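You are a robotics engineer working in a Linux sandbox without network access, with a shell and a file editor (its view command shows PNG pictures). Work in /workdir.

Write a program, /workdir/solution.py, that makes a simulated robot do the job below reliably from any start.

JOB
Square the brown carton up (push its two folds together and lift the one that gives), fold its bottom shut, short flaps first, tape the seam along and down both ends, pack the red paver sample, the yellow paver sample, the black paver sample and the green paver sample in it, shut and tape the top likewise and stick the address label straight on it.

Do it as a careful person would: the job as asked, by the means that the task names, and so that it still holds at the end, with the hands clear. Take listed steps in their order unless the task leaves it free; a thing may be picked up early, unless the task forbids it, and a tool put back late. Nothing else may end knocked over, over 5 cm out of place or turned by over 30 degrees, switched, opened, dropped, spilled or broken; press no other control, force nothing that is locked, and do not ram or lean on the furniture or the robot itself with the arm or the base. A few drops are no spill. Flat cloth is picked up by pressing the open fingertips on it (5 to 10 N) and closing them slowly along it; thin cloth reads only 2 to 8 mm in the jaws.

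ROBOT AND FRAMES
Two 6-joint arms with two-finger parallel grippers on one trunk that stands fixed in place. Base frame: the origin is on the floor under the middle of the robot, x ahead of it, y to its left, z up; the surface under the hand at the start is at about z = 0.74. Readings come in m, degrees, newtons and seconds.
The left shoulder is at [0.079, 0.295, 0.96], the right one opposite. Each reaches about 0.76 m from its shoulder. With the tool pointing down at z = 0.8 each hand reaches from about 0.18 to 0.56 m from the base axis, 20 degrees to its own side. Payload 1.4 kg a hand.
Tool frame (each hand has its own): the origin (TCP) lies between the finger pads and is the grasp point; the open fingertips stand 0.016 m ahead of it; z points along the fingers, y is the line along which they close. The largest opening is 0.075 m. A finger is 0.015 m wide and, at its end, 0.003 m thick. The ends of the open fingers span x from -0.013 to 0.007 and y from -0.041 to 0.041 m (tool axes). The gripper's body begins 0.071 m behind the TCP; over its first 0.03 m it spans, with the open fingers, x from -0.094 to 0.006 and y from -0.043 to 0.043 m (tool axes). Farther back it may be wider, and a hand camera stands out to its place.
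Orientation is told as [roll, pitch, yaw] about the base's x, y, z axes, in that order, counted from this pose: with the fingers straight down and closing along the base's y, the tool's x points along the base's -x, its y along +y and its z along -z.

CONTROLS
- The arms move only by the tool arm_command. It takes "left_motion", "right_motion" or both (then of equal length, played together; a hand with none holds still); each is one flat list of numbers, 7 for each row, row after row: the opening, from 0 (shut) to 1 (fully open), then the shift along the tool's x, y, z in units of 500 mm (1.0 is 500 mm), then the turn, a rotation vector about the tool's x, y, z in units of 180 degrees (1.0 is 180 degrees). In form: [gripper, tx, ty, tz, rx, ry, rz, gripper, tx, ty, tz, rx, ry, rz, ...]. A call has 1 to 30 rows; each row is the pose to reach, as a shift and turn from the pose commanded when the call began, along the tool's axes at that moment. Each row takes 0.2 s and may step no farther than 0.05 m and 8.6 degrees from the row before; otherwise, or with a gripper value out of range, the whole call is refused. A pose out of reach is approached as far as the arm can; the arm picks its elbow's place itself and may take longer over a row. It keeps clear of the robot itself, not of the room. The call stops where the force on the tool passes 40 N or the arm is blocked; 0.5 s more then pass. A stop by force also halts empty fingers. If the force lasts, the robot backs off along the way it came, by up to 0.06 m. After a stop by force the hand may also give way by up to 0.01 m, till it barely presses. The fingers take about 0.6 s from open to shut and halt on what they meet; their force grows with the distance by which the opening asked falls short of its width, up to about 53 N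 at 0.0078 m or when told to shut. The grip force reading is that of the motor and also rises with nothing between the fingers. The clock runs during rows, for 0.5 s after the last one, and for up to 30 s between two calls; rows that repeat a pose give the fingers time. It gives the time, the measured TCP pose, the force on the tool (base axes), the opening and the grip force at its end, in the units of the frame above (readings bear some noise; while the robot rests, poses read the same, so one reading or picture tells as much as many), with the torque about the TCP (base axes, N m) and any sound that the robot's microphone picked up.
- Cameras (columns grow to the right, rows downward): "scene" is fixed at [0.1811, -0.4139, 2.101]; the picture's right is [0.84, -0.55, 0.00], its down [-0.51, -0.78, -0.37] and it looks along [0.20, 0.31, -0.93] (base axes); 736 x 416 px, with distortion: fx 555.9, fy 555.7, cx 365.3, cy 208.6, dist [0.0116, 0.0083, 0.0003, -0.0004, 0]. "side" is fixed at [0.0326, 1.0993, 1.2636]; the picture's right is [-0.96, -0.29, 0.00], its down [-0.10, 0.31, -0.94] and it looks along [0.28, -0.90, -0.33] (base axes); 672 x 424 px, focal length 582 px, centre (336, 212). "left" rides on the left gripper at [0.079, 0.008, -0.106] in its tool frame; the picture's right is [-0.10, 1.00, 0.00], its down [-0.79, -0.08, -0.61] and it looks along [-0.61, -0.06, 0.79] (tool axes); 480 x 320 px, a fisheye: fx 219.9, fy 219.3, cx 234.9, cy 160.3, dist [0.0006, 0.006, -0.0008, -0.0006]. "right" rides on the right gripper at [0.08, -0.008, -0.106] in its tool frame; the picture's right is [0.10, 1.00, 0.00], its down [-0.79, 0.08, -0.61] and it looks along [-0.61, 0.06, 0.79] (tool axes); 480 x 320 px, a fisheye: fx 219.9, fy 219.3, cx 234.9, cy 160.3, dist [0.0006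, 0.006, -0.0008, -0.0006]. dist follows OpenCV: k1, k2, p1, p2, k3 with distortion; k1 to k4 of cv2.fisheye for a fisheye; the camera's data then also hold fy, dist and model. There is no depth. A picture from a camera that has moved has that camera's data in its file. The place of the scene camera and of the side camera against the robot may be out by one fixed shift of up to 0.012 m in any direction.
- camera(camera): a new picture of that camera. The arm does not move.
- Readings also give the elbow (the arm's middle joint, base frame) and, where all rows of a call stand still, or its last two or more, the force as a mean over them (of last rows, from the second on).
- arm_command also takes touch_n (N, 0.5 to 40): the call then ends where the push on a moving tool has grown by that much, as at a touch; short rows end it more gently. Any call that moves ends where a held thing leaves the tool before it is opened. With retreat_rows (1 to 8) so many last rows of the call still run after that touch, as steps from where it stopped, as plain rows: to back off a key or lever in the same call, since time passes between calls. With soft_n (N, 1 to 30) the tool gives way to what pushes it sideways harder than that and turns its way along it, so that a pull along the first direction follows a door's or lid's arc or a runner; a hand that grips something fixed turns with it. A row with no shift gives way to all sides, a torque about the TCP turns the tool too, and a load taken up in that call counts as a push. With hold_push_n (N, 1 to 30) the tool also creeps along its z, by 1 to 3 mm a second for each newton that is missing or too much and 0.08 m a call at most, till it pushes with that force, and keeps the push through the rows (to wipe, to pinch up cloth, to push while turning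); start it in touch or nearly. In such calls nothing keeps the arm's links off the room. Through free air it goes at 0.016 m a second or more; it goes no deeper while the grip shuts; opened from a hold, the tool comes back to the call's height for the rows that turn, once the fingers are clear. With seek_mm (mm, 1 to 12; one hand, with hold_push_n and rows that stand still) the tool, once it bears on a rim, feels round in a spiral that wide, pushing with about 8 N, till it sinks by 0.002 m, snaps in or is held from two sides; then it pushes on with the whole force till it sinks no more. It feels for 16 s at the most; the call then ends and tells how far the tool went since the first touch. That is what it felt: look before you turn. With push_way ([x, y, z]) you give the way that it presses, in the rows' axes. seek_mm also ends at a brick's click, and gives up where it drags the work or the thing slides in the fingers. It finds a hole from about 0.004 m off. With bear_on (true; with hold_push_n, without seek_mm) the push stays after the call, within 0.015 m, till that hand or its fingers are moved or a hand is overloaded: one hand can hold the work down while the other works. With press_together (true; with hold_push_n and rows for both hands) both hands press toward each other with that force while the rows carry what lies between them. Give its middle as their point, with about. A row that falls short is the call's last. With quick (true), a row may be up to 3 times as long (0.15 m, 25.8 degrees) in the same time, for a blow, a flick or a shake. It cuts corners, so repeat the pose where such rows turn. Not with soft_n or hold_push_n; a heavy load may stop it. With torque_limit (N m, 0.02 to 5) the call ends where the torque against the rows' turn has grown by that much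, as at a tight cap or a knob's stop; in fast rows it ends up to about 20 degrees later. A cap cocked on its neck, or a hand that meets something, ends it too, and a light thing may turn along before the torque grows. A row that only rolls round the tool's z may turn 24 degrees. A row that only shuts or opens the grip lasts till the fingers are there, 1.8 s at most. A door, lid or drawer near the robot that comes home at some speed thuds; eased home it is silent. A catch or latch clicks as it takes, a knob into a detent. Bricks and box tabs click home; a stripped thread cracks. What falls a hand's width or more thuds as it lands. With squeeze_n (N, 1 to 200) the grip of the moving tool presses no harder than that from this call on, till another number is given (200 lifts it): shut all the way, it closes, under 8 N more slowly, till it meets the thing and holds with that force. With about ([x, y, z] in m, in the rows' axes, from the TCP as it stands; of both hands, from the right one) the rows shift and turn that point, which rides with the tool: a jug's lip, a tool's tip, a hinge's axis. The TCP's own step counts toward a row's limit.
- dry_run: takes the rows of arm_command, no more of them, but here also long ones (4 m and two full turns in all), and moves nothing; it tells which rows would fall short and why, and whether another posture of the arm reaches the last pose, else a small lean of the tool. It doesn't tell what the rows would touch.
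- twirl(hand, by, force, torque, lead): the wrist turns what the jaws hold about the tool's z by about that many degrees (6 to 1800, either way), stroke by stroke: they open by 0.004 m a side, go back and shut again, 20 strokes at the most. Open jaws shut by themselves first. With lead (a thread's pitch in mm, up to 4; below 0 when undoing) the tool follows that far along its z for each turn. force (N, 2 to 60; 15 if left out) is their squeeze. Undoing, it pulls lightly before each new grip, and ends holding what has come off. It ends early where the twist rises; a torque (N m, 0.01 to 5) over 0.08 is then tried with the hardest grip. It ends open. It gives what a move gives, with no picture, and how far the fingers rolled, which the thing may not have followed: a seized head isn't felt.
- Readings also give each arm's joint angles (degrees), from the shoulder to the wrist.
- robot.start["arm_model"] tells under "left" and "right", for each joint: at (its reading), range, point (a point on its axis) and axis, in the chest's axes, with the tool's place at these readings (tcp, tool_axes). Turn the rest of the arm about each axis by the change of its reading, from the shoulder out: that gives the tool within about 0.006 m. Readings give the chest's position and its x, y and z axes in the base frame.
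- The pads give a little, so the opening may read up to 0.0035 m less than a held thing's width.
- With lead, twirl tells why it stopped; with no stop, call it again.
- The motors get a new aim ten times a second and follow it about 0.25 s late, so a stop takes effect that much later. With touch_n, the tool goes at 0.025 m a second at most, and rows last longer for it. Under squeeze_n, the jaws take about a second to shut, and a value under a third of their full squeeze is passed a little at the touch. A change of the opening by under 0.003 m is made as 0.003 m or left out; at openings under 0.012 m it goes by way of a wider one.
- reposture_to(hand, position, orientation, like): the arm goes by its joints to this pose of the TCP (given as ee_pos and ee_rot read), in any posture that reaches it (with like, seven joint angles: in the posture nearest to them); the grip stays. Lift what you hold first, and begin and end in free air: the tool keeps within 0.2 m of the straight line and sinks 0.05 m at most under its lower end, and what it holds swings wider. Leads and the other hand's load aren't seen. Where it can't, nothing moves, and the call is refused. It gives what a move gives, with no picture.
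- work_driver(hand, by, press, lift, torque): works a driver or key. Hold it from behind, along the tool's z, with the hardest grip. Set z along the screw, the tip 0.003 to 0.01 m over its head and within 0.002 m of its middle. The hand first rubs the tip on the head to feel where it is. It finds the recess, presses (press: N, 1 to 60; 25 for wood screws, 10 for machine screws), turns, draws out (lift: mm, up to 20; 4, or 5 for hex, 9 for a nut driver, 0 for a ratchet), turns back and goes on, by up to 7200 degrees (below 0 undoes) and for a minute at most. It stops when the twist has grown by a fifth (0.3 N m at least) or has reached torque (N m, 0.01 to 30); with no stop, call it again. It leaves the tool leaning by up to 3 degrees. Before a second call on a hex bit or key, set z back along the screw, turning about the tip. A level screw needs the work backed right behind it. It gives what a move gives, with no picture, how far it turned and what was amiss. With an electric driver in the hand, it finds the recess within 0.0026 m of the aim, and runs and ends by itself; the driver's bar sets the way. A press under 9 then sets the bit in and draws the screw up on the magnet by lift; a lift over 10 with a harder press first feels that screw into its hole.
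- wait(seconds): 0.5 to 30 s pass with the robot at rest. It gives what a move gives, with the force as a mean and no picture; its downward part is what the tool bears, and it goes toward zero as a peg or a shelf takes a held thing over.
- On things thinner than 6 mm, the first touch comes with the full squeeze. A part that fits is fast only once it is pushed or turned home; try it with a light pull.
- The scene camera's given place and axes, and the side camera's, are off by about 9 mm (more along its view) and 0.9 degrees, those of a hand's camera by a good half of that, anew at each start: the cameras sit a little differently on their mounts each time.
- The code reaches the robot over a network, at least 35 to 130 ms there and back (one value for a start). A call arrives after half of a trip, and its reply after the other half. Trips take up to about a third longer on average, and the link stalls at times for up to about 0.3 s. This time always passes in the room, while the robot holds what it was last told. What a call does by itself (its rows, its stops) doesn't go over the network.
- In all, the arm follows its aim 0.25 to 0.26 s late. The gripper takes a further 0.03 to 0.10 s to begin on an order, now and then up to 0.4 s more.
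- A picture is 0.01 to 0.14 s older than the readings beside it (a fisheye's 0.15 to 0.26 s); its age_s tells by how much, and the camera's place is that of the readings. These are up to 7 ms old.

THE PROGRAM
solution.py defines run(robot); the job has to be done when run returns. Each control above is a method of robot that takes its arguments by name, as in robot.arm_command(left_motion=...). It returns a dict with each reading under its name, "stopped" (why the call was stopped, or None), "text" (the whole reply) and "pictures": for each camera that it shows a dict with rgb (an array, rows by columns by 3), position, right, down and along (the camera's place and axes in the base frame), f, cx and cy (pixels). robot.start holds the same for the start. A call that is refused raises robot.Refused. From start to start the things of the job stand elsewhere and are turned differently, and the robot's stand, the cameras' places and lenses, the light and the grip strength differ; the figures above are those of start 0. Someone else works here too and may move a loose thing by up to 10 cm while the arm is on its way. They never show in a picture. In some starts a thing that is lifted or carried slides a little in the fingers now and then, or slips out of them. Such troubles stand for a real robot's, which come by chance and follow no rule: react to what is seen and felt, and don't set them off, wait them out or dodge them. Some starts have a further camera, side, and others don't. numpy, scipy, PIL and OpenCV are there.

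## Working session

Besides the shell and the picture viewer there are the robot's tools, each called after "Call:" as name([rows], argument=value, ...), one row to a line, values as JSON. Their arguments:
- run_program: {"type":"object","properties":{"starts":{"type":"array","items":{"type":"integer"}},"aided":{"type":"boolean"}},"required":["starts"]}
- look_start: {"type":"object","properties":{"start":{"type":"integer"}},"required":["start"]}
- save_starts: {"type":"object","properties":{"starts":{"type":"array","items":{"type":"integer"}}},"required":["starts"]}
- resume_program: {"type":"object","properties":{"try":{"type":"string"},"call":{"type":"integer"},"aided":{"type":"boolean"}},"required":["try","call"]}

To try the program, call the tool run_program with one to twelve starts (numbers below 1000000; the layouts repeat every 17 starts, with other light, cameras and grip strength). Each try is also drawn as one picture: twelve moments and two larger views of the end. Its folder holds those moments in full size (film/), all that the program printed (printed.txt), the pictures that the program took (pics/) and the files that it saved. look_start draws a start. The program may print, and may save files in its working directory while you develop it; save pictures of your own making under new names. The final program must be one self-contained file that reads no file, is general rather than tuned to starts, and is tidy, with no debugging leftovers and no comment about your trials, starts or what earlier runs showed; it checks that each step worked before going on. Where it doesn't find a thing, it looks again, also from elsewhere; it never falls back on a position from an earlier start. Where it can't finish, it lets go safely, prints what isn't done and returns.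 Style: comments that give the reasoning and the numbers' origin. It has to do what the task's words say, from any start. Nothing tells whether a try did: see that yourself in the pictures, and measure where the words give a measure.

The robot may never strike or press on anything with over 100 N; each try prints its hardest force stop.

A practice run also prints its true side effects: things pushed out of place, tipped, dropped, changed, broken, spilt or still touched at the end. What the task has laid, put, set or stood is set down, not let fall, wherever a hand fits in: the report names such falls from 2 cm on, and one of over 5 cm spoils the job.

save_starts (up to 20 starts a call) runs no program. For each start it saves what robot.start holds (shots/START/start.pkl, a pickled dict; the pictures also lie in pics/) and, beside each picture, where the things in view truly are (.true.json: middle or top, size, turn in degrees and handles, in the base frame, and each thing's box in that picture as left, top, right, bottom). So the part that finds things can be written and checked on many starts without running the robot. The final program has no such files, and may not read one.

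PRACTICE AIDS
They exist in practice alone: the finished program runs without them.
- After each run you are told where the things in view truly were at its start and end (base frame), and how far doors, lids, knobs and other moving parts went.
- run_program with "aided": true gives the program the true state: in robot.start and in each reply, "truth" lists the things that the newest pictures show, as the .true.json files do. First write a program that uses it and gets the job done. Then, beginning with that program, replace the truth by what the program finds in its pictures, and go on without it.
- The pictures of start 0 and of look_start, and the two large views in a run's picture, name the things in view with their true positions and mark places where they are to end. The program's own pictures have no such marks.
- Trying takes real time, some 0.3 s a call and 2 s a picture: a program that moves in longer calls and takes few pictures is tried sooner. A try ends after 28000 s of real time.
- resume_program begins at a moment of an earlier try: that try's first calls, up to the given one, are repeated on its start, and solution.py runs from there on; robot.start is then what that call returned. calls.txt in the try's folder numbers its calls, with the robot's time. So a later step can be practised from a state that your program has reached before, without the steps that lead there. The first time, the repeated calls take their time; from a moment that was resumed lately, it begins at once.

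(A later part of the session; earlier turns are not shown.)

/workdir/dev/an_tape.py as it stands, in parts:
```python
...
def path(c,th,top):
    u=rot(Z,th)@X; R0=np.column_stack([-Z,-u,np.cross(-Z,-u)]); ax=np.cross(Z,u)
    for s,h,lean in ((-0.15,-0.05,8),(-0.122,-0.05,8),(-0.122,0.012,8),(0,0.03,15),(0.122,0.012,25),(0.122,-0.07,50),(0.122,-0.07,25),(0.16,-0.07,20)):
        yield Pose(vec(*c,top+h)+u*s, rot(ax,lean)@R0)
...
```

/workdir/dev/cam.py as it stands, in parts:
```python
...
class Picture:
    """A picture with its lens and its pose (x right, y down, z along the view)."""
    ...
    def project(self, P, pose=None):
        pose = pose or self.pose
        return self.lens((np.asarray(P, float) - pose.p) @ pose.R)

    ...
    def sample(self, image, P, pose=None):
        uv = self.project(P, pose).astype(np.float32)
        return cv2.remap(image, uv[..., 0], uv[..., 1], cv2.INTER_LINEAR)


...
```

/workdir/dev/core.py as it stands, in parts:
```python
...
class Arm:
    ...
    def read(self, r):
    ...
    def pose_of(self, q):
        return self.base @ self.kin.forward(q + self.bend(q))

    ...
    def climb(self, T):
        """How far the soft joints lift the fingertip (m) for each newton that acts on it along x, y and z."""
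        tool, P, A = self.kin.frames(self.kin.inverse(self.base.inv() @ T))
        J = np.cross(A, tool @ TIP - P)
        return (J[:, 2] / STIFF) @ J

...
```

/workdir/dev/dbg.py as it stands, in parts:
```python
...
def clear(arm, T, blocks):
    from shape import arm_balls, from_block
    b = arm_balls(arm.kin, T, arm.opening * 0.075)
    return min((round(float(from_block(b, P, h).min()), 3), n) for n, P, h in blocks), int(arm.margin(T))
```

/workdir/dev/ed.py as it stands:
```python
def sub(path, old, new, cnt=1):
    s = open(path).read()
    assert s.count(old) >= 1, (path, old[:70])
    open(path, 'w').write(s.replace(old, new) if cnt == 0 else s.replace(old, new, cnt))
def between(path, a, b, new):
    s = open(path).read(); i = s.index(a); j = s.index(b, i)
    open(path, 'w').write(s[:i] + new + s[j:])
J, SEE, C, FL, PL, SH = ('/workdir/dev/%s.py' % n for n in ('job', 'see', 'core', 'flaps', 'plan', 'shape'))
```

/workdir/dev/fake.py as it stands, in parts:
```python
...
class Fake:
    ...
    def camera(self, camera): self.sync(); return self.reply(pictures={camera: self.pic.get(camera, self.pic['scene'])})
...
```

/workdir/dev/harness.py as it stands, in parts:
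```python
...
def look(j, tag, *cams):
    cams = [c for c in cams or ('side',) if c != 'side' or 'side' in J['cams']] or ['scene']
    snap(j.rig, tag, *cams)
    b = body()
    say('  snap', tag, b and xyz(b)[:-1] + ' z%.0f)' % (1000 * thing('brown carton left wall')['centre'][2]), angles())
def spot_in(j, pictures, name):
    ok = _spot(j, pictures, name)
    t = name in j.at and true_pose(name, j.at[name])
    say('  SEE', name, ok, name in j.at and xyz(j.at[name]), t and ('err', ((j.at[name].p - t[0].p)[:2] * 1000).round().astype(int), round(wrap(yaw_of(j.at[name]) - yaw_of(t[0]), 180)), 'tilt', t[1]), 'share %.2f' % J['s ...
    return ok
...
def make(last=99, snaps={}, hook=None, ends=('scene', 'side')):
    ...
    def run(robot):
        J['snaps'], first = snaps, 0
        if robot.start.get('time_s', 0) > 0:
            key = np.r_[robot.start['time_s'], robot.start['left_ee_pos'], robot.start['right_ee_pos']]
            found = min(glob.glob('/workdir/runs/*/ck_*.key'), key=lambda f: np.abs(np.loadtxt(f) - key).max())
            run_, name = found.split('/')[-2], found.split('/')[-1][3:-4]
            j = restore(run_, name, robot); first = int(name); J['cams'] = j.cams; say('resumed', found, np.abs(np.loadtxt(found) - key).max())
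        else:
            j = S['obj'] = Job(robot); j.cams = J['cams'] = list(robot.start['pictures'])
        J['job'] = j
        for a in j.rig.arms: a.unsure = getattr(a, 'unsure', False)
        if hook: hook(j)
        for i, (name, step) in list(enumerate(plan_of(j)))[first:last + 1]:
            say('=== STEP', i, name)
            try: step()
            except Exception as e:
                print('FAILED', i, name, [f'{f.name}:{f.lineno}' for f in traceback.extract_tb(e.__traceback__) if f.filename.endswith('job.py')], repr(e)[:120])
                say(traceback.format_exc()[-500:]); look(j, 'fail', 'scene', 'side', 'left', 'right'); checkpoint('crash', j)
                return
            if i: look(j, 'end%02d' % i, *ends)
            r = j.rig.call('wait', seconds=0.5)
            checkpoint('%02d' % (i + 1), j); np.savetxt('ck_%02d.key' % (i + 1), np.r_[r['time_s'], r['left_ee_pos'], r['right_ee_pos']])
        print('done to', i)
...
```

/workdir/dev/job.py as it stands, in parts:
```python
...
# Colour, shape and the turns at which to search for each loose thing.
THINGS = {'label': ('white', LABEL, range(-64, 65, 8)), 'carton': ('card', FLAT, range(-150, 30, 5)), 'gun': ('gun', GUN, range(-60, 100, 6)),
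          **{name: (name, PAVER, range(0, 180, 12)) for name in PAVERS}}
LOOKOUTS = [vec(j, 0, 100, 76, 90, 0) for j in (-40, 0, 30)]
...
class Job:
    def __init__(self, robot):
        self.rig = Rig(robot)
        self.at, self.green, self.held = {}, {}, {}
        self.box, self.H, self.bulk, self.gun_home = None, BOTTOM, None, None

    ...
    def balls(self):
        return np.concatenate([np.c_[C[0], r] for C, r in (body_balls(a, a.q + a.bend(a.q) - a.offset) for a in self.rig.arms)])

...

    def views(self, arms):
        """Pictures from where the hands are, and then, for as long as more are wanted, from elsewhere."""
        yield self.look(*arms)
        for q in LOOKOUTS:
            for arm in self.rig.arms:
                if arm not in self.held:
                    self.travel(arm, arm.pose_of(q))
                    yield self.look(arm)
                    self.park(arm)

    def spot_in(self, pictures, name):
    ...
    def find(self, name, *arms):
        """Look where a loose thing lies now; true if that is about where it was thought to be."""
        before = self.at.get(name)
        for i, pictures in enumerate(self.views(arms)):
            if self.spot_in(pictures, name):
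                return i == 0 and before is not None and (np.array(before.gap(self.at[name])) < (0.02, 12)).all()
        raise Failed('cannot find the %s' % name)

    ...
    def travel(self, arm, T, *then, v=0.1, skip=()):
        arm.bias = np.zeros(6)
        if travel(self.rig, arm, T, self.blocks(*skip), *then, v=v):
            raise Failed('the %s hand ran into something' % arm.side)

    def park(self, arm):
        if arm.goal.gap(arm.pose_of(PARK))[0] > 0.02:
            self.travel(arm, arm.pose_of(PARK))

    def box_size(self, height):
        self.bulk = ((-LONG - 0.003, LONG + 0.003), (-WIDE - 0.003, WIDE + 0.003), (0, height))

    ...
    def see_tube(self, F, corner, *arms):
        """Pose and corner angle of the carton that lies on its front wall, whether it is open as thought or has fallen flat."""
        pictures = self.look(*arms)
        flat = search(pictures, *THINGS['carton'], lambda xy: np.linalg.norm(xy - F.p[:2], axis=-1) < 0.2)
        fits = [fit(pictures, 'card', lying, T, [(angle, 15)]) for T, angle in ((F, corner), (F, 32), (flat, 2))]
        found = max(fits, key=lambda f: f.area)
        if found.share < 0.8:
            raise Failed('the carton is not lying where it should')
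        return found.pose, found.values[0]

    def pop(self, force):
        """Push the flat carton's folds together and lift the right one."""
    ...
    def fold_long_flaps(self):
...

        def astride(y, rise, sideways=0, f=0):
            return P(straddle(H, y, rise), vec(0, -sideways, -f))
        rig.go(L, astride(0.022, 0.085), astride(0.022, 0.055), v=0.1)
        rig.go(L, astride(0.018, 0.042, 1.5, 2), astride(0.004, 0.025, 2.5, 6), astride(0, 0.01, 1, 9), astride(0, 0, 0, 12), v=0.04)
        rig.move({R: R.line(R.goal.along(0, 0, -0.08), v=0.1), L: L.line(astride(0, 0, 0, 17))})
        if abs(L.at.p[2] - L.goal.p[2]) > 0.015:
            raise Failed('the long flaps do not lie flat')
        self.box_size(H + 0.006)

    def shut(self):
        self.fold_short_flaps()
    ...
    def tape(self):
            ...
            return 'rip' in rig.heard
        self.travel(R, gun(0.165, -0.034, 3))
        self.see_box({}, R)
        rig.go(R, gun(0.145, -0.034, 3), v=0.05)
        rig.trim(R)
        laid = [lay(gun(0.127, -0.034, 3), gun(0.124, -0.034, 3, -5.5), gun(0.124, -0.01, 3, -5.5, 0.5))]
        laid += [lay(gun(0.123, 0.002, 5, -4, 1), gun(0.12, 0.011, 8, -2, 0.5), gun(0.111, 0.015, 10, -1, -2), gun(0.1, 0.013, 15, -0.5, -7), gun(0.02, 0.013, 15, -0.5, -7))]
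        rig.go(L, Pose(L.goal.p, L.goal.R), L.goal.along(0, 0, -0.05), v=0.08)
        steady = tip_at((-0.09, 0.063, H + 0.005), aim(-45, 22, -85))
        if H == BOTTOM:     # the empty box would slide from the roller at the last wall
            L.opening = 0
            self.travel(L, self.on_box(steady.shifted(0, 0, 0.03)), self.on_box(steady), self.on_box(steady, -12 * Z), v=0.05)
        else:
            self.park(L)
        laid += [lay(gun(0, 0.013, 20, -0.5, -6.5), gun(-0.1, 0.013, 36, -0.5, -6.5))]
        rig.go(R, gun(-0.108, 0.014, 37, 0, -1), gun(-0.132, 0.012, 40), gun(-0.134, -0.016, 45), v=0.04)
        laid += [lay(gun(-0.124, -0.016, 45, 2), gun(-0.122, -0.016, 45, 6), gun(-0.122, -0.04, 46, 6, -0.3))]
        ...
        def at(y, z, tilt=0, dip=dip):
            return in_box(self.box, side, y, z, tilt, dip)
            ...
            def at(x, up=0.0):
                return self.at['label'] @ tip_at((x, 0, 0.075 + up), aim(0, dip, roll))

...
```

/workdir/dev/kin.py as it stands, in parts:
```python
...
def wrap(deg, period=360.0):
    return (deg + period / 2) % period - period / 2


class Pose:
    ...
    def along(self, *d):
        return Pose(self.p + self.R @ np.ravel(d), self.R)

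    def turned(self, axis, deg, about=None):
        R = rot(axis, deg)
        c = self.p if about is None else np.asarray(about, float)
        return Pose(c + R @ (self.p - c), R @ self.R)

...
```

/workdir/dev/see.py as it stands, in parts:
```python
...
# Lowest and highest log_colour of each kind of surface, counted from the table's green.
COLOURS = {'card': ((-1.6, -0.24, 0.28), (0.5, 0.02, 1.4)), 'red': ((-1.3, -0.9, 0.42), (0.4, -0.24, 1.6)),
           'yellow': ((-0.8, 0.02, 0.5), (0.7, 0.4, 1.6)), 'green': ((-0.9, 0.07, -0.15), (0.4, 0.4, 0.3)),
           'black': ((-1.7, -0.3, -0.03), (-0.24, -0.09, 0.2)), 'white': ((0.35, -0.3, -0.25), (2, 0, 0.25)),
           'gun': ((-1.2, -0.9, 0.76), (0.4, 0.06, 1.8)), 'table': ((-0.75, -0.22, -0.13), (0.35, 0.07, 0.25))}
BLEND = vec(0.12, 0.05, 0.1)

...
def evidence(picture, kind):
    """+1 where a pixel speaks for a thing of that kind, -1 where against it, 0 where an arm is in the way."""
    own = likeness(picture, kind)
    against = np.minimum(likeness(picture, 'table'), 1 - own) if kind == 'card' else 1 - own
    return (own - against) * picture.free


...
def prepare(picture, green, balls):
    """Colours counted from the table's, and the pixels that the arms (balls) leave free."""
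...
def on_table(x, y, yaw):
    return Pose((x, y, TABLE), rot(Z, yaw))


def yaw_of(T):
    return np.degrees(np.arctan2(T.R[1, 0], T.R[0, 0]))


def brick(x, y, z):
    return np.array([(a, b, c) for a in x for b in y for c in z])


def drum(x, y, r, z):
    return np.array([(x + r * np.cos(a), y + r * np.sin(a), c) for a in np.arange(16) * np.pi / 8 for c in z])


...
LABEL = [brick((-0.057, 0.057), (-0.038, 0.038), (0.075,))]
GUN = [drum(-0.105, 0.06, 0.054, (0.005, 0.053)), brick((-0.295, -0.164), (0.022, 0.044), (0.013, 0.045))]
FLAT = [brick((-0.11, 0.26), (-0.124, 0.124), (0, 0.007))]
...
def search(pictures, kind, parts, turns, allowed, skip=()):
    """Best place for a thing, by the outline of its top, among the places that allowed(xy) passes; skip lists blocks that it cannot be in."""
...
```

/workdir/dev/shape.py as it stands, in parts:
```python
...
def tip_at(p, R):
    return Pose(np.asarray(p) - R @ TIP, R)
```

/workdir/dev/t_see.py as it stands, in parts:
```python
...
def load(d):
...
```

View /workdir/v/a.png

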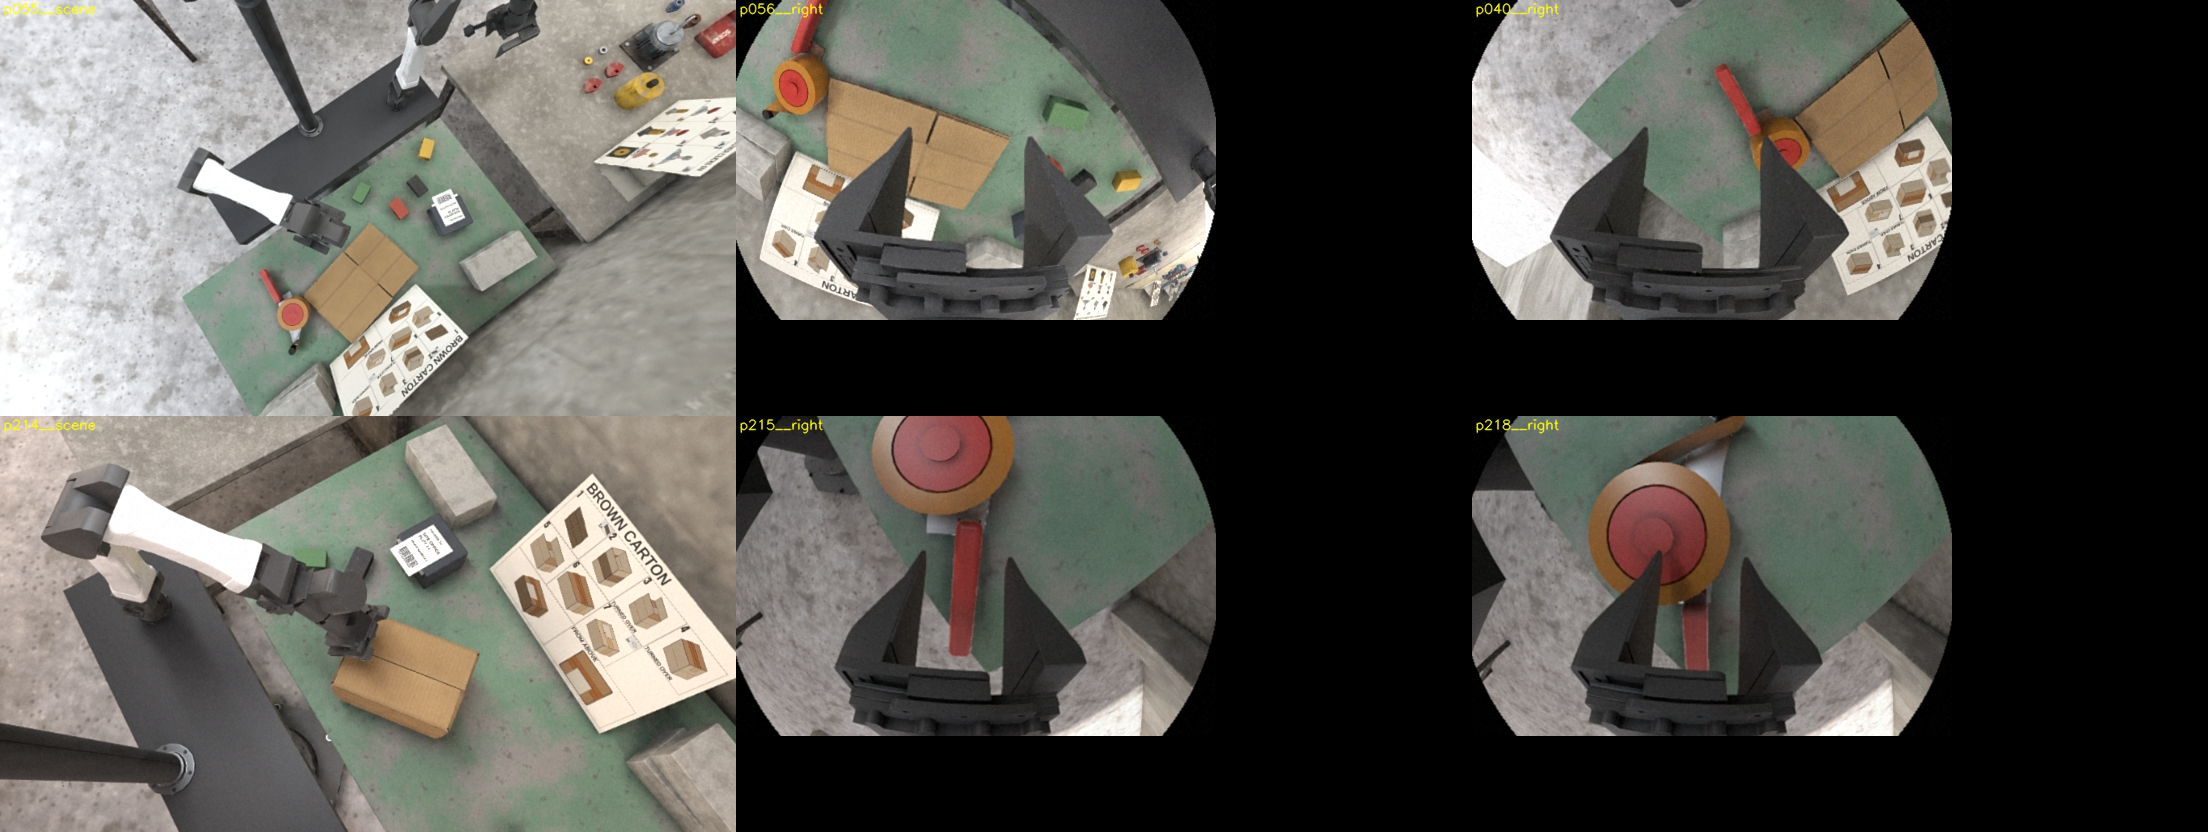

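```bash
cd /workdir/dev; sed -n 60,81p cam.py; sed -n 1,45p reg.py; cat > replay.py <<'EOF'
"""Offline replay of the sightings of earlier runs."""
import sys, glob, pickle, re, os; sys.path.insert(0, '/workdir/dev')
from job import *
np.set_printoptions(precision=2, suppress=True, linewidth=200)
class Run:
    def __init__(self, d):
        self.d = d; f = sorted(glob.glob(d + '/ck_[0-9]*.pkl')) + glob.glob(d + '/ck_crash.pkl')
        self.j = pickle.load(open(f[0], 'rb'))[1]
        self.trace = {int(l.split()[0]): l for l in open(d + '/trace.txt') if l[0].isdigit()}
        self.log = open(d + '/log.txt').read().split('\n')
    def readings(self, n):
        for k in sorted((k for k in self.trace if k <= n), reverse=True):
            if 'left_ee_pos' in self.trace[k] and 'right_ee_pos' in self.trace[k]:
                return {a: eval(b) for a, b in re.findall(r'((?:left|right)_[a-z_ ]+): (\[.*?\]|[-\d.]+)', self.trace[k])}
    def picture(self, n):
        f = glob.glob(self.d + '/p%03d_*.pk' % n)
        if not f: return None
        data, truth = pickle.load(open(f[0], 'rb')); c = f[0][:-3].split('_')[-1]
        p = Picture(dict(data, rgb=cv2.imread(f[0][:-3] + '.png')[..., ::-1].copy())); j = self.j; r = self.readings(n)
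        for a in j.rig.arms:
            a.read(r); a.opening = a.width / 0.075; a.carried = np.zeros((0, 4))
            if a.side == c: p.pose = a.at @ a.mount
        if c == 'scene': p.pose = j.rig.scene_pose
        if c == 'side': return None
        p.camera, p.truth, p.n = c, truth, n
        return prepare(p, j.green[c], j.balls())
    def sighting(self, n):
        """The pictures that end with call n."""
        if n == 32: return [self.picture(k) for k in (4, 7, 10, 13, 16, 19, 22, 25, 28, 31)]
        out = []
        while True:
            p = self.picture(n); out.insert(0, p); n -= 1
            if p.camera == 'scene': return out
    def sees(self, name):
        return [(int(l[1:].split('|')[0]), l) for l in self.log if ' SEE ' + name in l]
def true(pictures, key):
    t = [t for p in pictures for t in p.truth or [] if t['name'] == key]
    return t and t[-1]
def true_gun(pictures):
    t = true(pictures, 'red tape gun')
    return t and on_table(*t['centre'][:2], t['yaw']).along(0.1415, -0.051, 0)
EOF
ls ../runs/073_start56/p0[01]*.png | head -5; cat > d_gun.py <<'EOF'
from replay import *
tiles = []
for d in sorted(glob.glob('/workdir/runs/073_*') + glob.glob('/workdir/runs/062_*')):
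    r = Run(d); out = []
    for n, l in r.sees('gun')[:4]:
        P = r.sighting(n); G = true_gun(P)
        if not G: continue
        G = r.j.at.get('gun', G) if n == 32 else G
        for p in P[:2]:
            spots = dict(hub=drum(-0.105, 0.06, 0.022, (0.055,)), ring=drum(-0.105, 0.06, 0.046, (0.053,)), grip=brick(np.linspace(-0.28, -0.18, 9), (0.033,), (0.045,)))
            t = []
            for k, S in spots.items():
                S = (G @ S)[None]; ok = p.sample(p.free, S)[0] > 0.9
                if ok.sum() > 4: t += [k[0], np.median(p.sample(p.colour, S)[0][ok], 0)]
            if t and (p.camera == 'right' or n == 32): print(d[-2:], n, p.camera[0], *t)
EOF
python d_gun.py | cut -c1-110 | awk 'NR%2==1'
```

```text
    def sample(self, image, P, pose=None):
        uv = self.project(P, pose).astype(np.float32)
        return cv2.remap(image, uv[..., 0], uv[..., 1], cv2.INTER_LINEAR)


class Grid:
    """A map of the table: rows run along base x, columns along base y."""

    def __init__(self, step=0.002, x=(0.15, 0.90), y=(-0.80, 0.55)):
        self.step, self.origin = step, vec(x[0], y[0])
        self.xy = np.stack(np.meshgrid(np.arange(*x, step), np.arange(*y, step), indexing='ij'), -1)

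    def points(self, z):
        return np.concatenate([self.xy, np.full(self.xy.shape[:2] + (1,), z)], -1)

    def world(self, rc, z):
        xy = self.origin + np.asarray(rc, float) * self.step
        return np.concatenate([xy, np.full(xy.shape[:-1] + (1,), z)], -1)

    def cell(self, P):
        return (np.asarray(P)[..., :2] - self.origin) / self.step
from cam import *
from scipy.optimize import least_squares


def blur(a, s):
    return cv2.GaussianBlur(a, (0, 0), s)


def disc(r):
    return cv2.getStructuringElement(cv2.MORPH_ELLIPSE, (2 * r + 1, 2 * r + 1))


def erode(m, r):
    return cv2.erode(m.astype(np.uint8), disc(r)) > 0


def dilate(m, r):
    return cv2.dilate(m.astype(np.uint8), disc(r)) > 0


def log_colour(rgb):
    """Log brightness, green against magenta, and red against blue: a colour cast only shifts them."""
    L = np.log(rgb.astype(np.float32) + 6)
    return np.stack([L.mean(-1), L[..., 1] - (L[..., 0] + L[..., 2]) / 2, L[..., 0] - L[..., 2]], -1)


def table_mask(C):
    """Where a map shows the bare table: its green paint and the grey patches worn into it."""
    S = blur(C, 1.0)
    green = (S[..., 1] > 0.11) & (S[..., 0] > 3.9) & (np.abs(S[..., 2]) < 0.45)
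    if green.sum() < 300:
        return green
    L, g, rb = np.median(S[green], 0)
    near = blur(green.astype(np.float32), 12) > 0.08
    ok = (np.abs(S[..., 0] - L) < 0.33) & (S[..., 1] > g - 0.27) & (S[..., 1] < g + 0.12) & (np.abs(S[..., 2] - rb - 0.04) < 0.17)
    ok = cv2.morphologyEx((ok & near).astype(np.uint8), cv2.MORPH_CLOSE, disc(2))
    return erode(ok, 3)


def texture(picture, grid, pose=None):
    pose = pose or picture.pose
    P = grid.points(TABLE)
    C = log_colour(picture.sample(picture.rgb, P, pose))
    mask = table_mask(C)
    rise = pose.p[2] - TABLE
../runs/073_start56/p004__scene.png
../runs/073_start56/p006__left.png
../runs/073_start56/p007__right.png
../runs/073_start56/p009__left.png
../runs/073_start56/p010__right.png
34 32 s h [-0.3  -0.56  1.  ] r [-0.12 -0.04  0.94] g [-0.14 -0.5   0.84]
34 56 r h [-0.47 -0.6   1.23] r [-0.25  0.06  1.24] g [-0.32 -0.59  1.1 ]
35 32 s h [-0.11 -0.52  0.79] r [ 0.07 -0.14  0.69] g [-0.06 -0.51  0.8 ]
35 40 r h [-0.4  -0.63  1.24] r [-0.2  -0.03  1.22] g [-0.34 -0.61  1.12]
36 32 r r [-0.23  0.06  1.37] g [-0.36 -0.64  1.18]
36 93 r h [-0.39 -0.63  1.17] r [-0.21  0.    1.21] g [-0.49 -0.64  1.22]
37 32 r h [-0.54 -0.63  1.2 ] r [-0.38  0.06  1.3 ]
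37 93 r h [-0.43 -0.61  1.19] r [-0.25 -0.    1.16] g [-0.51 -0.62  1.21]
38 32 r h [-0.43 -0.63  1.26] r [-0.24  0.06  1.3 ] g [-0.43 -0.61  1.17]
38 53 r h [-0.39 -0.61  1.17] r [-0.19  0.02  1.24] g [-0.39 -0.62  1.13]
40 32 r h [-0.39 -0.65  1.22] r [-0.21  0.02  1.25] g [-0.34 -0.63  1.17]
40 53 r h [-0.44 -0.6   1.19] r [-0.3  -0.05  1.18] g [-0.46 -0.65  1.23]
42 32 r h [-0.49 -0.64  1.29] r [-0.25  0.05  1.31] g [-0.4  -0.62  1.15]
42 91 r h [-0.32 -0.59  1.07] r [-0.25 -0.02  1.14] g [-0.57 -0.65  1.18]
44 32 r h [-0.41 -0.64  1.22] r [-0.21  0.04  1.27]
44 74 r h [-0.44 -0.62  1.16] r [-0.38 -0.15  1.23] g [-0.23 -0.34  0.55]
46 32 r r [-0.25  0.06  1.32] g [-0.4  -0.61  1.18]
46 93 r h [-0.28 -0.59  1.04] r [-0.31 -0.33  1.21] g [-0.52 -0.63  1.19]
48 32 r g [-0.4  -0.59  1.03]
49 32 r h [-0.41 -0.63  1.25] r [-0.23  0.05  1.3 ]
49 110 r h [-0.42 -0.6   1.2 ] r [-0.22  0.03  1.21] g [-0.49 -0.62  1.25]
50 32 r h [-0.44 -0.61  1.24] r [-0.27  0.09  1.34] g [-0.48 -0.61  1.25]
51 32 r h [-0.4  -0.64  1.19] r [-0.18  0.05  1.22] g [-0.32 -0.57  0.95]
51 73 r h [-0.43 -0.61  1.14] r [-0.28  0.03  1.22] g [-0.49 -0.63  1.1 ]
52 32 r h [-0.41 -0.63  1.26] r [-0.19  0.05  1.26]
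52 72 r h [-0.4  -0.62  1.15] r [-0.25  0.01  1.26] g [-0.54 -0.6   1.21]
53 32 r r [-0.26  0.06  1.33] g [-0.39 -0.61  1.2 ]
53 96 r h [-0.46 -0.61  1.16] r [-0.27  0.02  1.23] g [-0.52 -0.61  1.28]
54 32 r h [-0.49 -0.63  1.22] r [-0.33  0.05  1.29]
54 74 r h [-0.41 -0.61  1.21] r [-0.21  0.02  1.22] g [-0.42 -0.62  1.19]
56 32 r h [-0.47 -0.6   1.14] r [-0.31  0.04  1.24] g [-0.26 -0.57  0.94]
57 32 s h [-0.27 -0.58  0.92] r [-0.09 -0.06  0.94] g [-0.19 -0.54  0.82]
57 36 r h [-0.4  -0.63  1.16] r [-0.18  0.01  1.17] g [-0.3  -0.64  1.11]
58 32 s h [-0.33 -0.57  1.06] r [-0.16 -0.03  1.09] g [-0.21 -0.53  0.97]
58 55 r h [-0.52 -0.61  1.27] r [-0.47  0.04  1.38] g [-0.24 -0.61  1.12]
60 32 s h [-0.28 -0.53  0.92] r [-0.13 -0.07  0.92] g [-0.29 -0.54  0.97]
60 36 r h [-0.19 -0.63  1.22] r [-0.07  0.02  1.27] g [-0.02 -0.61  1.1 ]
62 32 r h [-0.43 -0.62  1.21] r [-0.2   0.06  1.26] g [-0.35 -0.58  1.07]
62 51 r h [-0.37 -0.59  1.13] r [-0.17  0.03  1.21] g [-0.45 -0.61  1.18]
64 32 r h [-0.48 -0.63  1.25] r [-0.29  0.07  1.33] g [-0.43 -0.59  1.08]
64 92 r h [-0.3  -0.57  0.99] r [-0.23 -0.02  1.13] g [-0.49 -0.63  1.15]
66 32 s h [-0.34 -0.58  0.98] r [-0.22 -0.01  1.09] g [-0.29 -0.57  0.93]
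66 87 r h [-0.49 -0.61  1.18] r [-0.32  0.03  1.21] g [-0.47 -0.61  1.08]
67 32 s h [-0.4  -0.62  1.17] r [-0.24  0.05  1.24] g [-0.31 -0.58  1.07]
67 76 r h [-0.42 -0.62  1.22] r [-0.29  0.02  1.2 ] g [-0.46 -0.6   1.17]
```

```bash
cd /workdir/dev; cat > d_gun2.py <<'EOF'
from replay import *
tiles = []
for s, ns in ((56, (32, 56)), (64, (215, 218))):
    r = Run('/workdir/runs/073_start%d' % s)
    for n in ns:
        P = r.sighting(n); G = true_gun(P) or true_gun(r.sighting(32))
        for p in ([P[0]] if n == 32 else [P[-1]]):
            spots = dict(hub=drum(-0.105, 0.06, 0.022, (0.055,)), ring=drum(-0.105, 0.06, 0.046, (0.053,)), grip=brick(np.linspace(-0.28, -0.18, 9), (0.033,), (0.045,)))
            print(s, n, p.camera, [(k, np.median(p.sample(p.colour, (G @ S)[None])[0], 0)) for k, S in spots.items()], r.j.green[p.camera])
            im = p.rgb[..., ::-1].copy()
            for S in [drum(-0.105, 0.06, 0.037, (0.055,)), drum(-0.105, 0.06, 0.054, (0.053,)), brick((-0.295, -0.164), (0.022, 0.044), (0.045,))]:
                for u, v in p.project(G @ S): cv2.circle(im, (int(round(u)), int(round(v))), 1, (255, 255, 0), -1)
            e = np.dstack([(evidence(p, k) + 1) * 127 for k in ('gun', 'gun', 'red')]).astype(np.uint8)
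            tiles.append(np.r_[im[-320:, :480], e[-320:, :480]])
cv2.imwrite('/workdir/v/a.png', np.concatenate(tiles, 1))
EOF
python d_gun2.py
```

```text
56 32 scene [('hub', array([-0.11, -0.5 ,  0.74], dtype=float32)), ('ring', array([ 0.06, -0.12,  0.64], dtype=float32)), ('grip', array([-0.05, -0.48,  0.72], dtype=float32))] [ 4.89  0.16 -0.02]
56 56 right [('hub', array([-0.3 , -0.61,  1.17], dtype=float32)), ('ring', array([-0.07,  0.01,  1.11], dtype=float32)), ('grip', array([-0.09, -0.53,  0.89], dtype=float32))] [ 4.85  0.15 -0.01]
64 215 right [('hub', array([ 0.  , -0.41,  0.5 ], dtype=float32)), ('ring', array([ 0.  , -0.06,  0.44], dtype=float32)), ('grip', array([-0.34, -0.55,  0.96], dtype=float32))] [ 4.87  0.16 -0.07]
64 218 right [('hub', array([-0.19, -0.5 ,  0.73], dtype=float32)), ('ring', array([-0.17, -0.08,  0.92], dtype=float32)), ('grip', array([-0.41, -0.43,  0.7 ], dtype=float32))] [ 4.87  0.16 -0.07]
```

View /workdir/v/a.png

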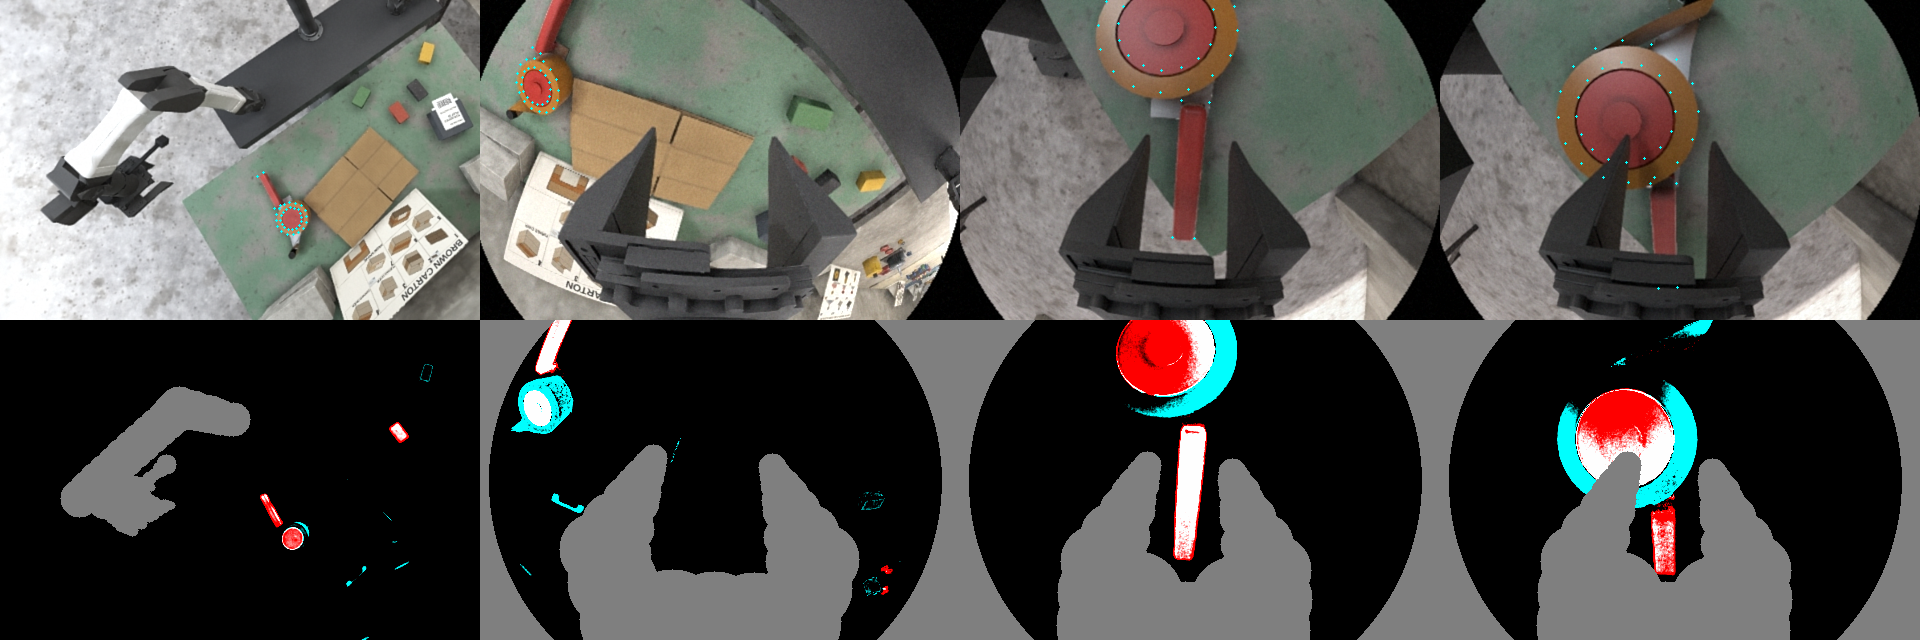

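```bash
cd /workdir/dev; cat > e1.py <<'EOF'
from ed import *
sub(SEE, "'red': ((-1.3, -0.9, 0.42)", "'red': ((-1.3, -0.9, 0.34)")
sub(SEE, """
           'gun': ((-1.2, -0.9, 0.76), (0.4, 0.06, 1.8)), 'table'""", """
           'table'""")
sub(SEE, "GUN = [drum(-0.105, 0.06, 0.054, (0.005, 0.053)), brick", "GUN = [drum(-0.105, 0.06, 0.037, (0.055,)), brick")
sub(J, "'gun': ('gun', GUN,", "'gun': ('red', GUN,")
EOF
python e1.py; cat > d_gun3.py <<'EOF'
from replay import *
import job
_fit = job.fit; last = {}
def f(*a, **k):
    r = _fit(*a, **k); last.setdefault('s', []).append(r); return r
job.fit = f
for d in sorted(glob.glob('/workdir/runs/073_*') + glob.glob('/workdir/runs/062_*'))[int(sys.argv[1])::2]:
    r = Run(d); out = []; j = r.j
    if 'label' not in j.at: continue
    j.at.pop('gun', None); G0 = None
    for n, l in r.sees('gun')[:7]:
        P = r.sighting(n); G = true_gun(P)
        if n != 32:
            if not G: continue
            j.at['gun'] = G.along(0.01, -0.008, 0).turned(Z, 4)
        last.clear(); ok = j.spot_in(P, 'gun'); F = max(last['s'], key=lambda f: f.area)
        if G:
            h = vec(-0.2, 0.033, 0); out.append('%s%s %.0f s%.2f' % ('' if ok else 'MISS', ((F.pose @ h - G @ h)[:2] * 1000).round().astype(int), wrap(yaw_of(F.pose) - yaw_of(G)), F.share))
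    print(d[-2:], *out, sep=' | ', flush=True)
EOF
export OMP_NUM_THREADS=1; (python d_gun3.py 0 & python d_gun3.py 1; wait) | sed 's/  */ /g; s/\[ /[/g' | sort
```

```text
34 | [-1 4] -0 s0.93 | [-1 2] 0 s0.97 | [-1 1] 1 s0.95
35 | [-6 -2] 0 s0.87 | [-6 -1] 1 s0.95 | [-6 -1] 0 s0.95 | [-6 -3] 1 s0.93 | [-5 -4] 1 s0.95 | [-5 -4] 1 s0.95
36 | [-8 -2] -1 s0.96 | [-8 -4] -1 s0.97 | [-10 -2] -0 s0.97
37 | [-10 0] 0 s0.97 | [-10 -1] 1 s0.97 | [-10 0] 0 s0.98
38 | [-2 -4] 1 s0.97 | [-2 -5] 1 s0.98 | [-1 -6] 1 s0.98
40 | [-10 -1] -1 s0.95 | [-11 -2] -0 s0.96 | [-11 -1] -1 s0.97
42 | [-3 8] -0 s0.95 | [-2 5] 1 s0.95 | [-1 7] 1 s0.93
44 | [9 -5] 0 s0.96 | [9 -7] 0 s0.96 | [11 -7] 0 s0.98
46 | [4 8] 1 s0.96 | [4 7] 1 s0.97 | [8 10] 1 s0.98
48 | [-7 2] 1 s0.86
49 | [-6 7] -1 s0.92 | [-3 4] 1 s0.96 | [-5 3] 1 s0.97
50 | [4 1] 0 s0.90
51 | [-1 2] -1 s0.94 | [-1 -1] 0 s0.95 | [0 0] 0 s0.94
52 | [-1 2] 1 s0.88 | [-1 2] 1 s0.98 | [2 2] 1 s0.97
53 | [-7 0] -1 s0.95 | [-7 -2] -1 s0.96 | [-7 0] 0 s0.97
54 | [0 6] -0 s0.96 | [0 4] 0 s0.96 | [0 5] 1 s0.94
56 | [2 3] 1 s0.94 | [2 2] 1 s0.97 | [2 2] 1 s0.97 | [3 2] 1 s0.96 | [2 2] 1 s0.97 | [3 2] 1 s0.89 | [3 2] 1 s0.95
57 | [-1 2] -0 s0.96 | [-1 1] -0 s0.96 | [-3 2] 0 s0.98
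58 | [9 4] 0 s0.93 | [8 2] -0 s0.96 | [9 2] -0 s0.97
60 | [-2 -2] 0 s0.95 | [-1 -3] 1 s0.97 | [-3 -3] 0 s0.94
62 | [-3 0] -1 s0.89 | [-2 -2] 0 s0.99 | [-2 -2] -1 s0.98
64 | [-3 -3] -1 s0.97 | [-2 -4] 0 s0.99 | [-2 -4] -0 s0.99 | [-3 -3] 0 s0.99 | [-4 -3] -0 s0.96 | MISS[23 -6] 4 s0.00 | [-1 -4] 1 s0.96
66 | [0 -3] 1 s0.90 | [1 -3] 1 s0.96 | [1 -4] 1 s0.96
67 | [-7 -1] 0 s0.91 | [-7 -3] 0 s0.97 | [-8 -2] 0 s0.97
```

```bash
cd /workdir/dev; cat > e1.py <<'EOF'
from ed import *
between(J, "    def views(self, arms):", "    def spot_in(", '''    def views(self, arms, name):
        """Pictures from where the hands are, and then, for as long as more are wanted, from elsewhere."""
        yield self.look(*arms)
        for q in LOOKOUTS:
            for arm in self.rig.arms[name == 'gun':]:
                if arm not in self.held and arm is not self.holding_down:
                    self.travel(arm, arm.pose_of(q))
                    yield self.look(arm)
                    self.park(arm)

''')
sub(J, "enumerate(self.views(arms))", "enumerate(self.views(arms, name))")
sub(J, "        self.at, self.green, self.held = {}, {}, {}\n", "        self.at, self.green, self.held, self.holding_down = {}, {}, {}, None\n")
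sub(J, "        self.box_size(H + 0.006)\n", "        self.box_size(H + 0.006)\n        self.holding_down = L\n")
sub(J, "        steady = tip_at(", "        self.holding_down = None\n        steady = tip_at(")
sub('/workdir/dev/harness.py', "        if hook: hook(j)", "        for k, v in vars(Job(robot)).items(): vars(j).setdefault(k, v)\n        if hook: hook(j)")
EOF
python e1.py; cat > /workdir/solution.py <<'EOF'
import sys; sys.path.insert(0, '/workdir/dev')
import harness
run = harness.make(last=2, snaps={}, ends=('scene',))
EOF
```

```text
(no output)
```

Call:
resume_program(try="073_start60", call=54, aided=true)

```text
start 60: the program ran to its end; ended at 175 s after 33 calls; force stops 0; side effects: none; picture: runs/074_start60/film.png
truly, at the start (base frame, m): brown carton middle [0.41, -0.025, 0.742], turned -90.0 degrees; paver sample middle [0.312, 0.151, 0.757], turned -53.0 degrees; brown carton inside top [0.368, -0.025, 0.818], turned -90.0 degrees; paver sample middle [0.493, 0.338, 0.757], turned -121.0 degrees; paver sample middle [0.422, 0.204, 0.757], turned -15.0 degrees; paver sample middle [0.299, 0.344, 0.757], turned 126.0 degrees; address label middle [0.53, 0.22, 0.815], turned -90.0 degrees; brown carton left bottom flap middle [0.328, 0.01, 0.748], turned to 0.0 degrees (shut 90.0, open 0.0); brown carton front bottom flap middle [0.324, -0.025, 0.742], turned to 0.0 degrees (shut 90.0, open 0.0); brown carton left wall middle [0.41, 0.01, 0.748], turned to 2.0 degrees (shut 90.0, open 0.0); brown carton back bottom flap middle [0.324, -0.175, 0.751], turned to 0.0 degrees (shut 90.0, open 0.0); brown carton right bottom flap middle [0.328, -0.21, 0.744], turned to -0.0 degrees (shut 90.0, open 0.0); brown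 carton back wall middle [0.41, -0.175, 0.751], turned to 178.0 degrees (shut 90.0, open 0.0); label feeder middle [0.556, 0.22, 0.777], turned -90.0 degrees; brown carton left top flap middle [0.492, 0.01, 0.748], turned to 0.0 degrees (shut 90.0, open 0.0); brown carton front top flap middle [0.496, -0.025, 0.742], turned to 0.0 degrees (shut 90.0, open 0.0)
truly, at the end (base frame, m): paver sample middle [0.312, 0.151, 0.757], turned -53.0 degrees; brown carton inside top [0.416, -0.063, 0.818], turned -69.0 degrees; paver sample middle [0.493, 0.338, 0.757], turned -121.0 degrees; paver sample middle [0.422, 0.204, 0.757], turned -15.0 degrees; paver sample middle [0.299, 0.344, 0.757], turned 126.0 degrees; address label middle [0.53, 0.22, 0.815], turned -90.0 degrees; brown carton left wall middle [0.418, 0.047, 0.818], turned to 81.8 degrees (shut 90.0, open 0.0); brown carton left bottom flap middle [0.341, 0.017, 0.818], turned to 0.0 degrees (shut 90.0, open 0.0); brown carton left top flap middle [0.495, 0.076, 0.818], turned to 1.3 degrees (shut 90.0, open 0.0); label feeder middle [0.556, 0.22, 0.777], turned -90.0 degrees; brown carton back wall middle [0.463, -0.067, 0.894], turned to 98.2 degrees (shut 90.0, open 0.0); brown carton back bottom flap middle [0.382, -0.099, 0.894], turned to 0.0 degrees (shut 90.0, open 0.0); brown carton back top flap middle [0.543, -0.036, 0.894], turned to 0.0 degrees (shut 90.0, open 0.0); red tape gun middle [0.298, -0.542, 0.769], turned 54.0 degrees; brown carton front bottom flap middle [0.374, -0.079, 0.742], turned to 0.1 degrees (shut 90.0, open 0.0); brown carton front top flap middle [0.535, -0.016, 0.742], turned to 0.7 degrees (shut 90.0, open 0.0)
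truly, parts that move: brown carton left bottom flap turns from 90 (shut) to 0 (open) degrees: 0 at the start, 0 to 0 on the way, 0 at the end; brown carton front bottom flap turns from 90 (shut) to 0 (open) degrees: 0 at the start, 0 to 0.1 on the way, 0.1 at the end; brown carton left wall turns from 90 (shut) to 0 (open) degrees: 2 at the start, 2 to 135 on the way, 81.8 at the end; brown carton back bottom flap turns from 90 (shut) to 0 (open) degrees: 0 at the start, 0 to 0 on the way, 0 at the end; brown carton right bottom flap turns from 90 (shut) to 0 (open) degrees: -0 at the start, -0 to -0 on the way, -0 at the end; brown carton back wall turns from 90 (shut) to 0 (open) degrees: 178 at the start, 45 to 178 on the way, 98.2 at the end; brown carton left top flap turns from 90 (shut) to 0 (open) degrees: 0 at the start, 0 to 2.4 on the way, 1.3 at the end; brown carton front top flap turns from 90 (shut) to 0 (open) degrees: 0 at the start, 0 to 0.7 on the way, 0.7 at the end
done to 2
```

```bash
cd /workdir; python dev/show.py 074 "STEP 2" 60
```

```text
/workdir/runs/074_start60
[54|0] === STEP 2 square the carton up
[55|0] SEE carton True (0.408 -0.028 -90) err[-2, -3]), 0, 'tilt', 0) share 0.99
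[56|108] slide_carton:482 l e[-3 -1 -1] F[-1 -1 0]
[57|114] slide_carton:482 r e[-2 0 1] F[-2 1 2]
[60|114] SEE carton True (0.407 -0.029 -89) None share 0.98
[61|120] slide_carton:486 l e[-3 -14 2] F[-4 6 2] r e[0 -2 -2] F[-1 -2 2]
[62|122] slide_carton:487 l e[-1 -7 -3] F[0 -1 -2] r e[3 -1 10] F[1 0 1]
[63|123] slide_carton:488 l e[-3 -1 -5] F[1 -2 -1] r e[-4 1 -6] F[0 0 -1]
[64|123] SEE carton True (0.449 -0.101 -68) None share 0.99
[65|127] pop:508 l e[2 1 -6] F[3 -2 -2]
[66|130] pop:509 r e[-8 0 -12] F[2 -1 -2]
[69|130] SEE carton True (0.449 -0.100 -68) err[-2, -2]), 0, 'tilt', 0) share 0.98
[70|135] pop:519 l e[-9 18 0] F[-5 13 19] r e[-2 -7 -1] F[-3 -2 5]
[71|138] pop:521 l e[-3 7 2] F[-13 24 16] r e[-18 23 -9] F[12 -21 -1]
[73|145] pop:522 l e[-3 10 1] F[-5 6 9] r e[1 0 3] F[-2 -2 0]
[74|148] pop:523 l e[-3 10 1] F[-4 7 9] r e[0 2 1] F[-2 0 0]
[75|150] pop:524 l e[-3 10 1] F[-4 7 8] r e[-2 1 -5] F[0 0 -1]
[77|150] FIT see_tube:496 guess (.449 -.100 -68) got (.450 -.086 -68) [3.] share .99 true (.477 -.144 -69) ([.452, -.083, .742], -69.0, 0)
[77|150] FIT see_tube:496 guess (.449 -.100 -68) got (.450 -.086 -68) [3.] share .99 true (.477 -.144 -69) ([.452, -.083, .742], -69.0, 0)
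[77|150] FIT see_tube:496 guess (.444 -.088 -70) got (.450 -.085 -69) [3.] share .99 true (.477 -.144 -69) ([.452, -.083, .742], -69.0, 0)
[78|153] bend_over:536 l e[-10 1 1] F[-8 -1 9] r e[-3 -5 3] F[-4 -6 0] w60.1
[79|158] bend_over:538 l e[-10 1 1] F[-8 -1 9] r e[0 0 -1] F[0 -3 8] w60.6
[80|161] bend_over:539 l e[-1 2 1] F[1 1 0] r e[-1 0 -2] F[0 -1 7] w60.5
[81|164] bend_over:540 r e[4 15 29] F[4 -5 13] w59.9
[82|168] bend_over:541 r e[-2 0 5] F[0 0 2] w60.1
[83|173] bend_over:543 r e[-1 1 -1] F[2 1 0] w60.1
[85|173] FIT see_tube:496 guess (.450 -.085 -69) got (.454 -.052 -69) [83.] share .99 true None None
[85|173] FIT see_tube:496 guess (.450 -.085 -69) got (.454 -.052 -69) [84.] share .99 true None None
[85|173] FIT see_tube:496 guess (.396 -.092 20) got (.412 -.081 20) [64.] share .99 true None None |  lw82
[87|175] checkpoint 03 call 87 real 350
[87|175] end real 350
```

```bash
cd /workdir/dev; cat > e1.py <<'EOF'
from ed import *
sub(J, "flat = search(pictures, *THINGS['carton'], lambda xy:", "flat = search(pictures, 'card', FLAT, yaw_of(F) + np.arange(-25, 26, 5), lambda xy:")
EOF
python e1.py; sed -i 's/last=2/last=99/' ../solution.py; cat ../solution.py
```

```text
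import sys; sys.path.insert(0, '/workdir/dev')
import harness
run = harness.make(last=99, snaps={}, ends=('scene',))
```

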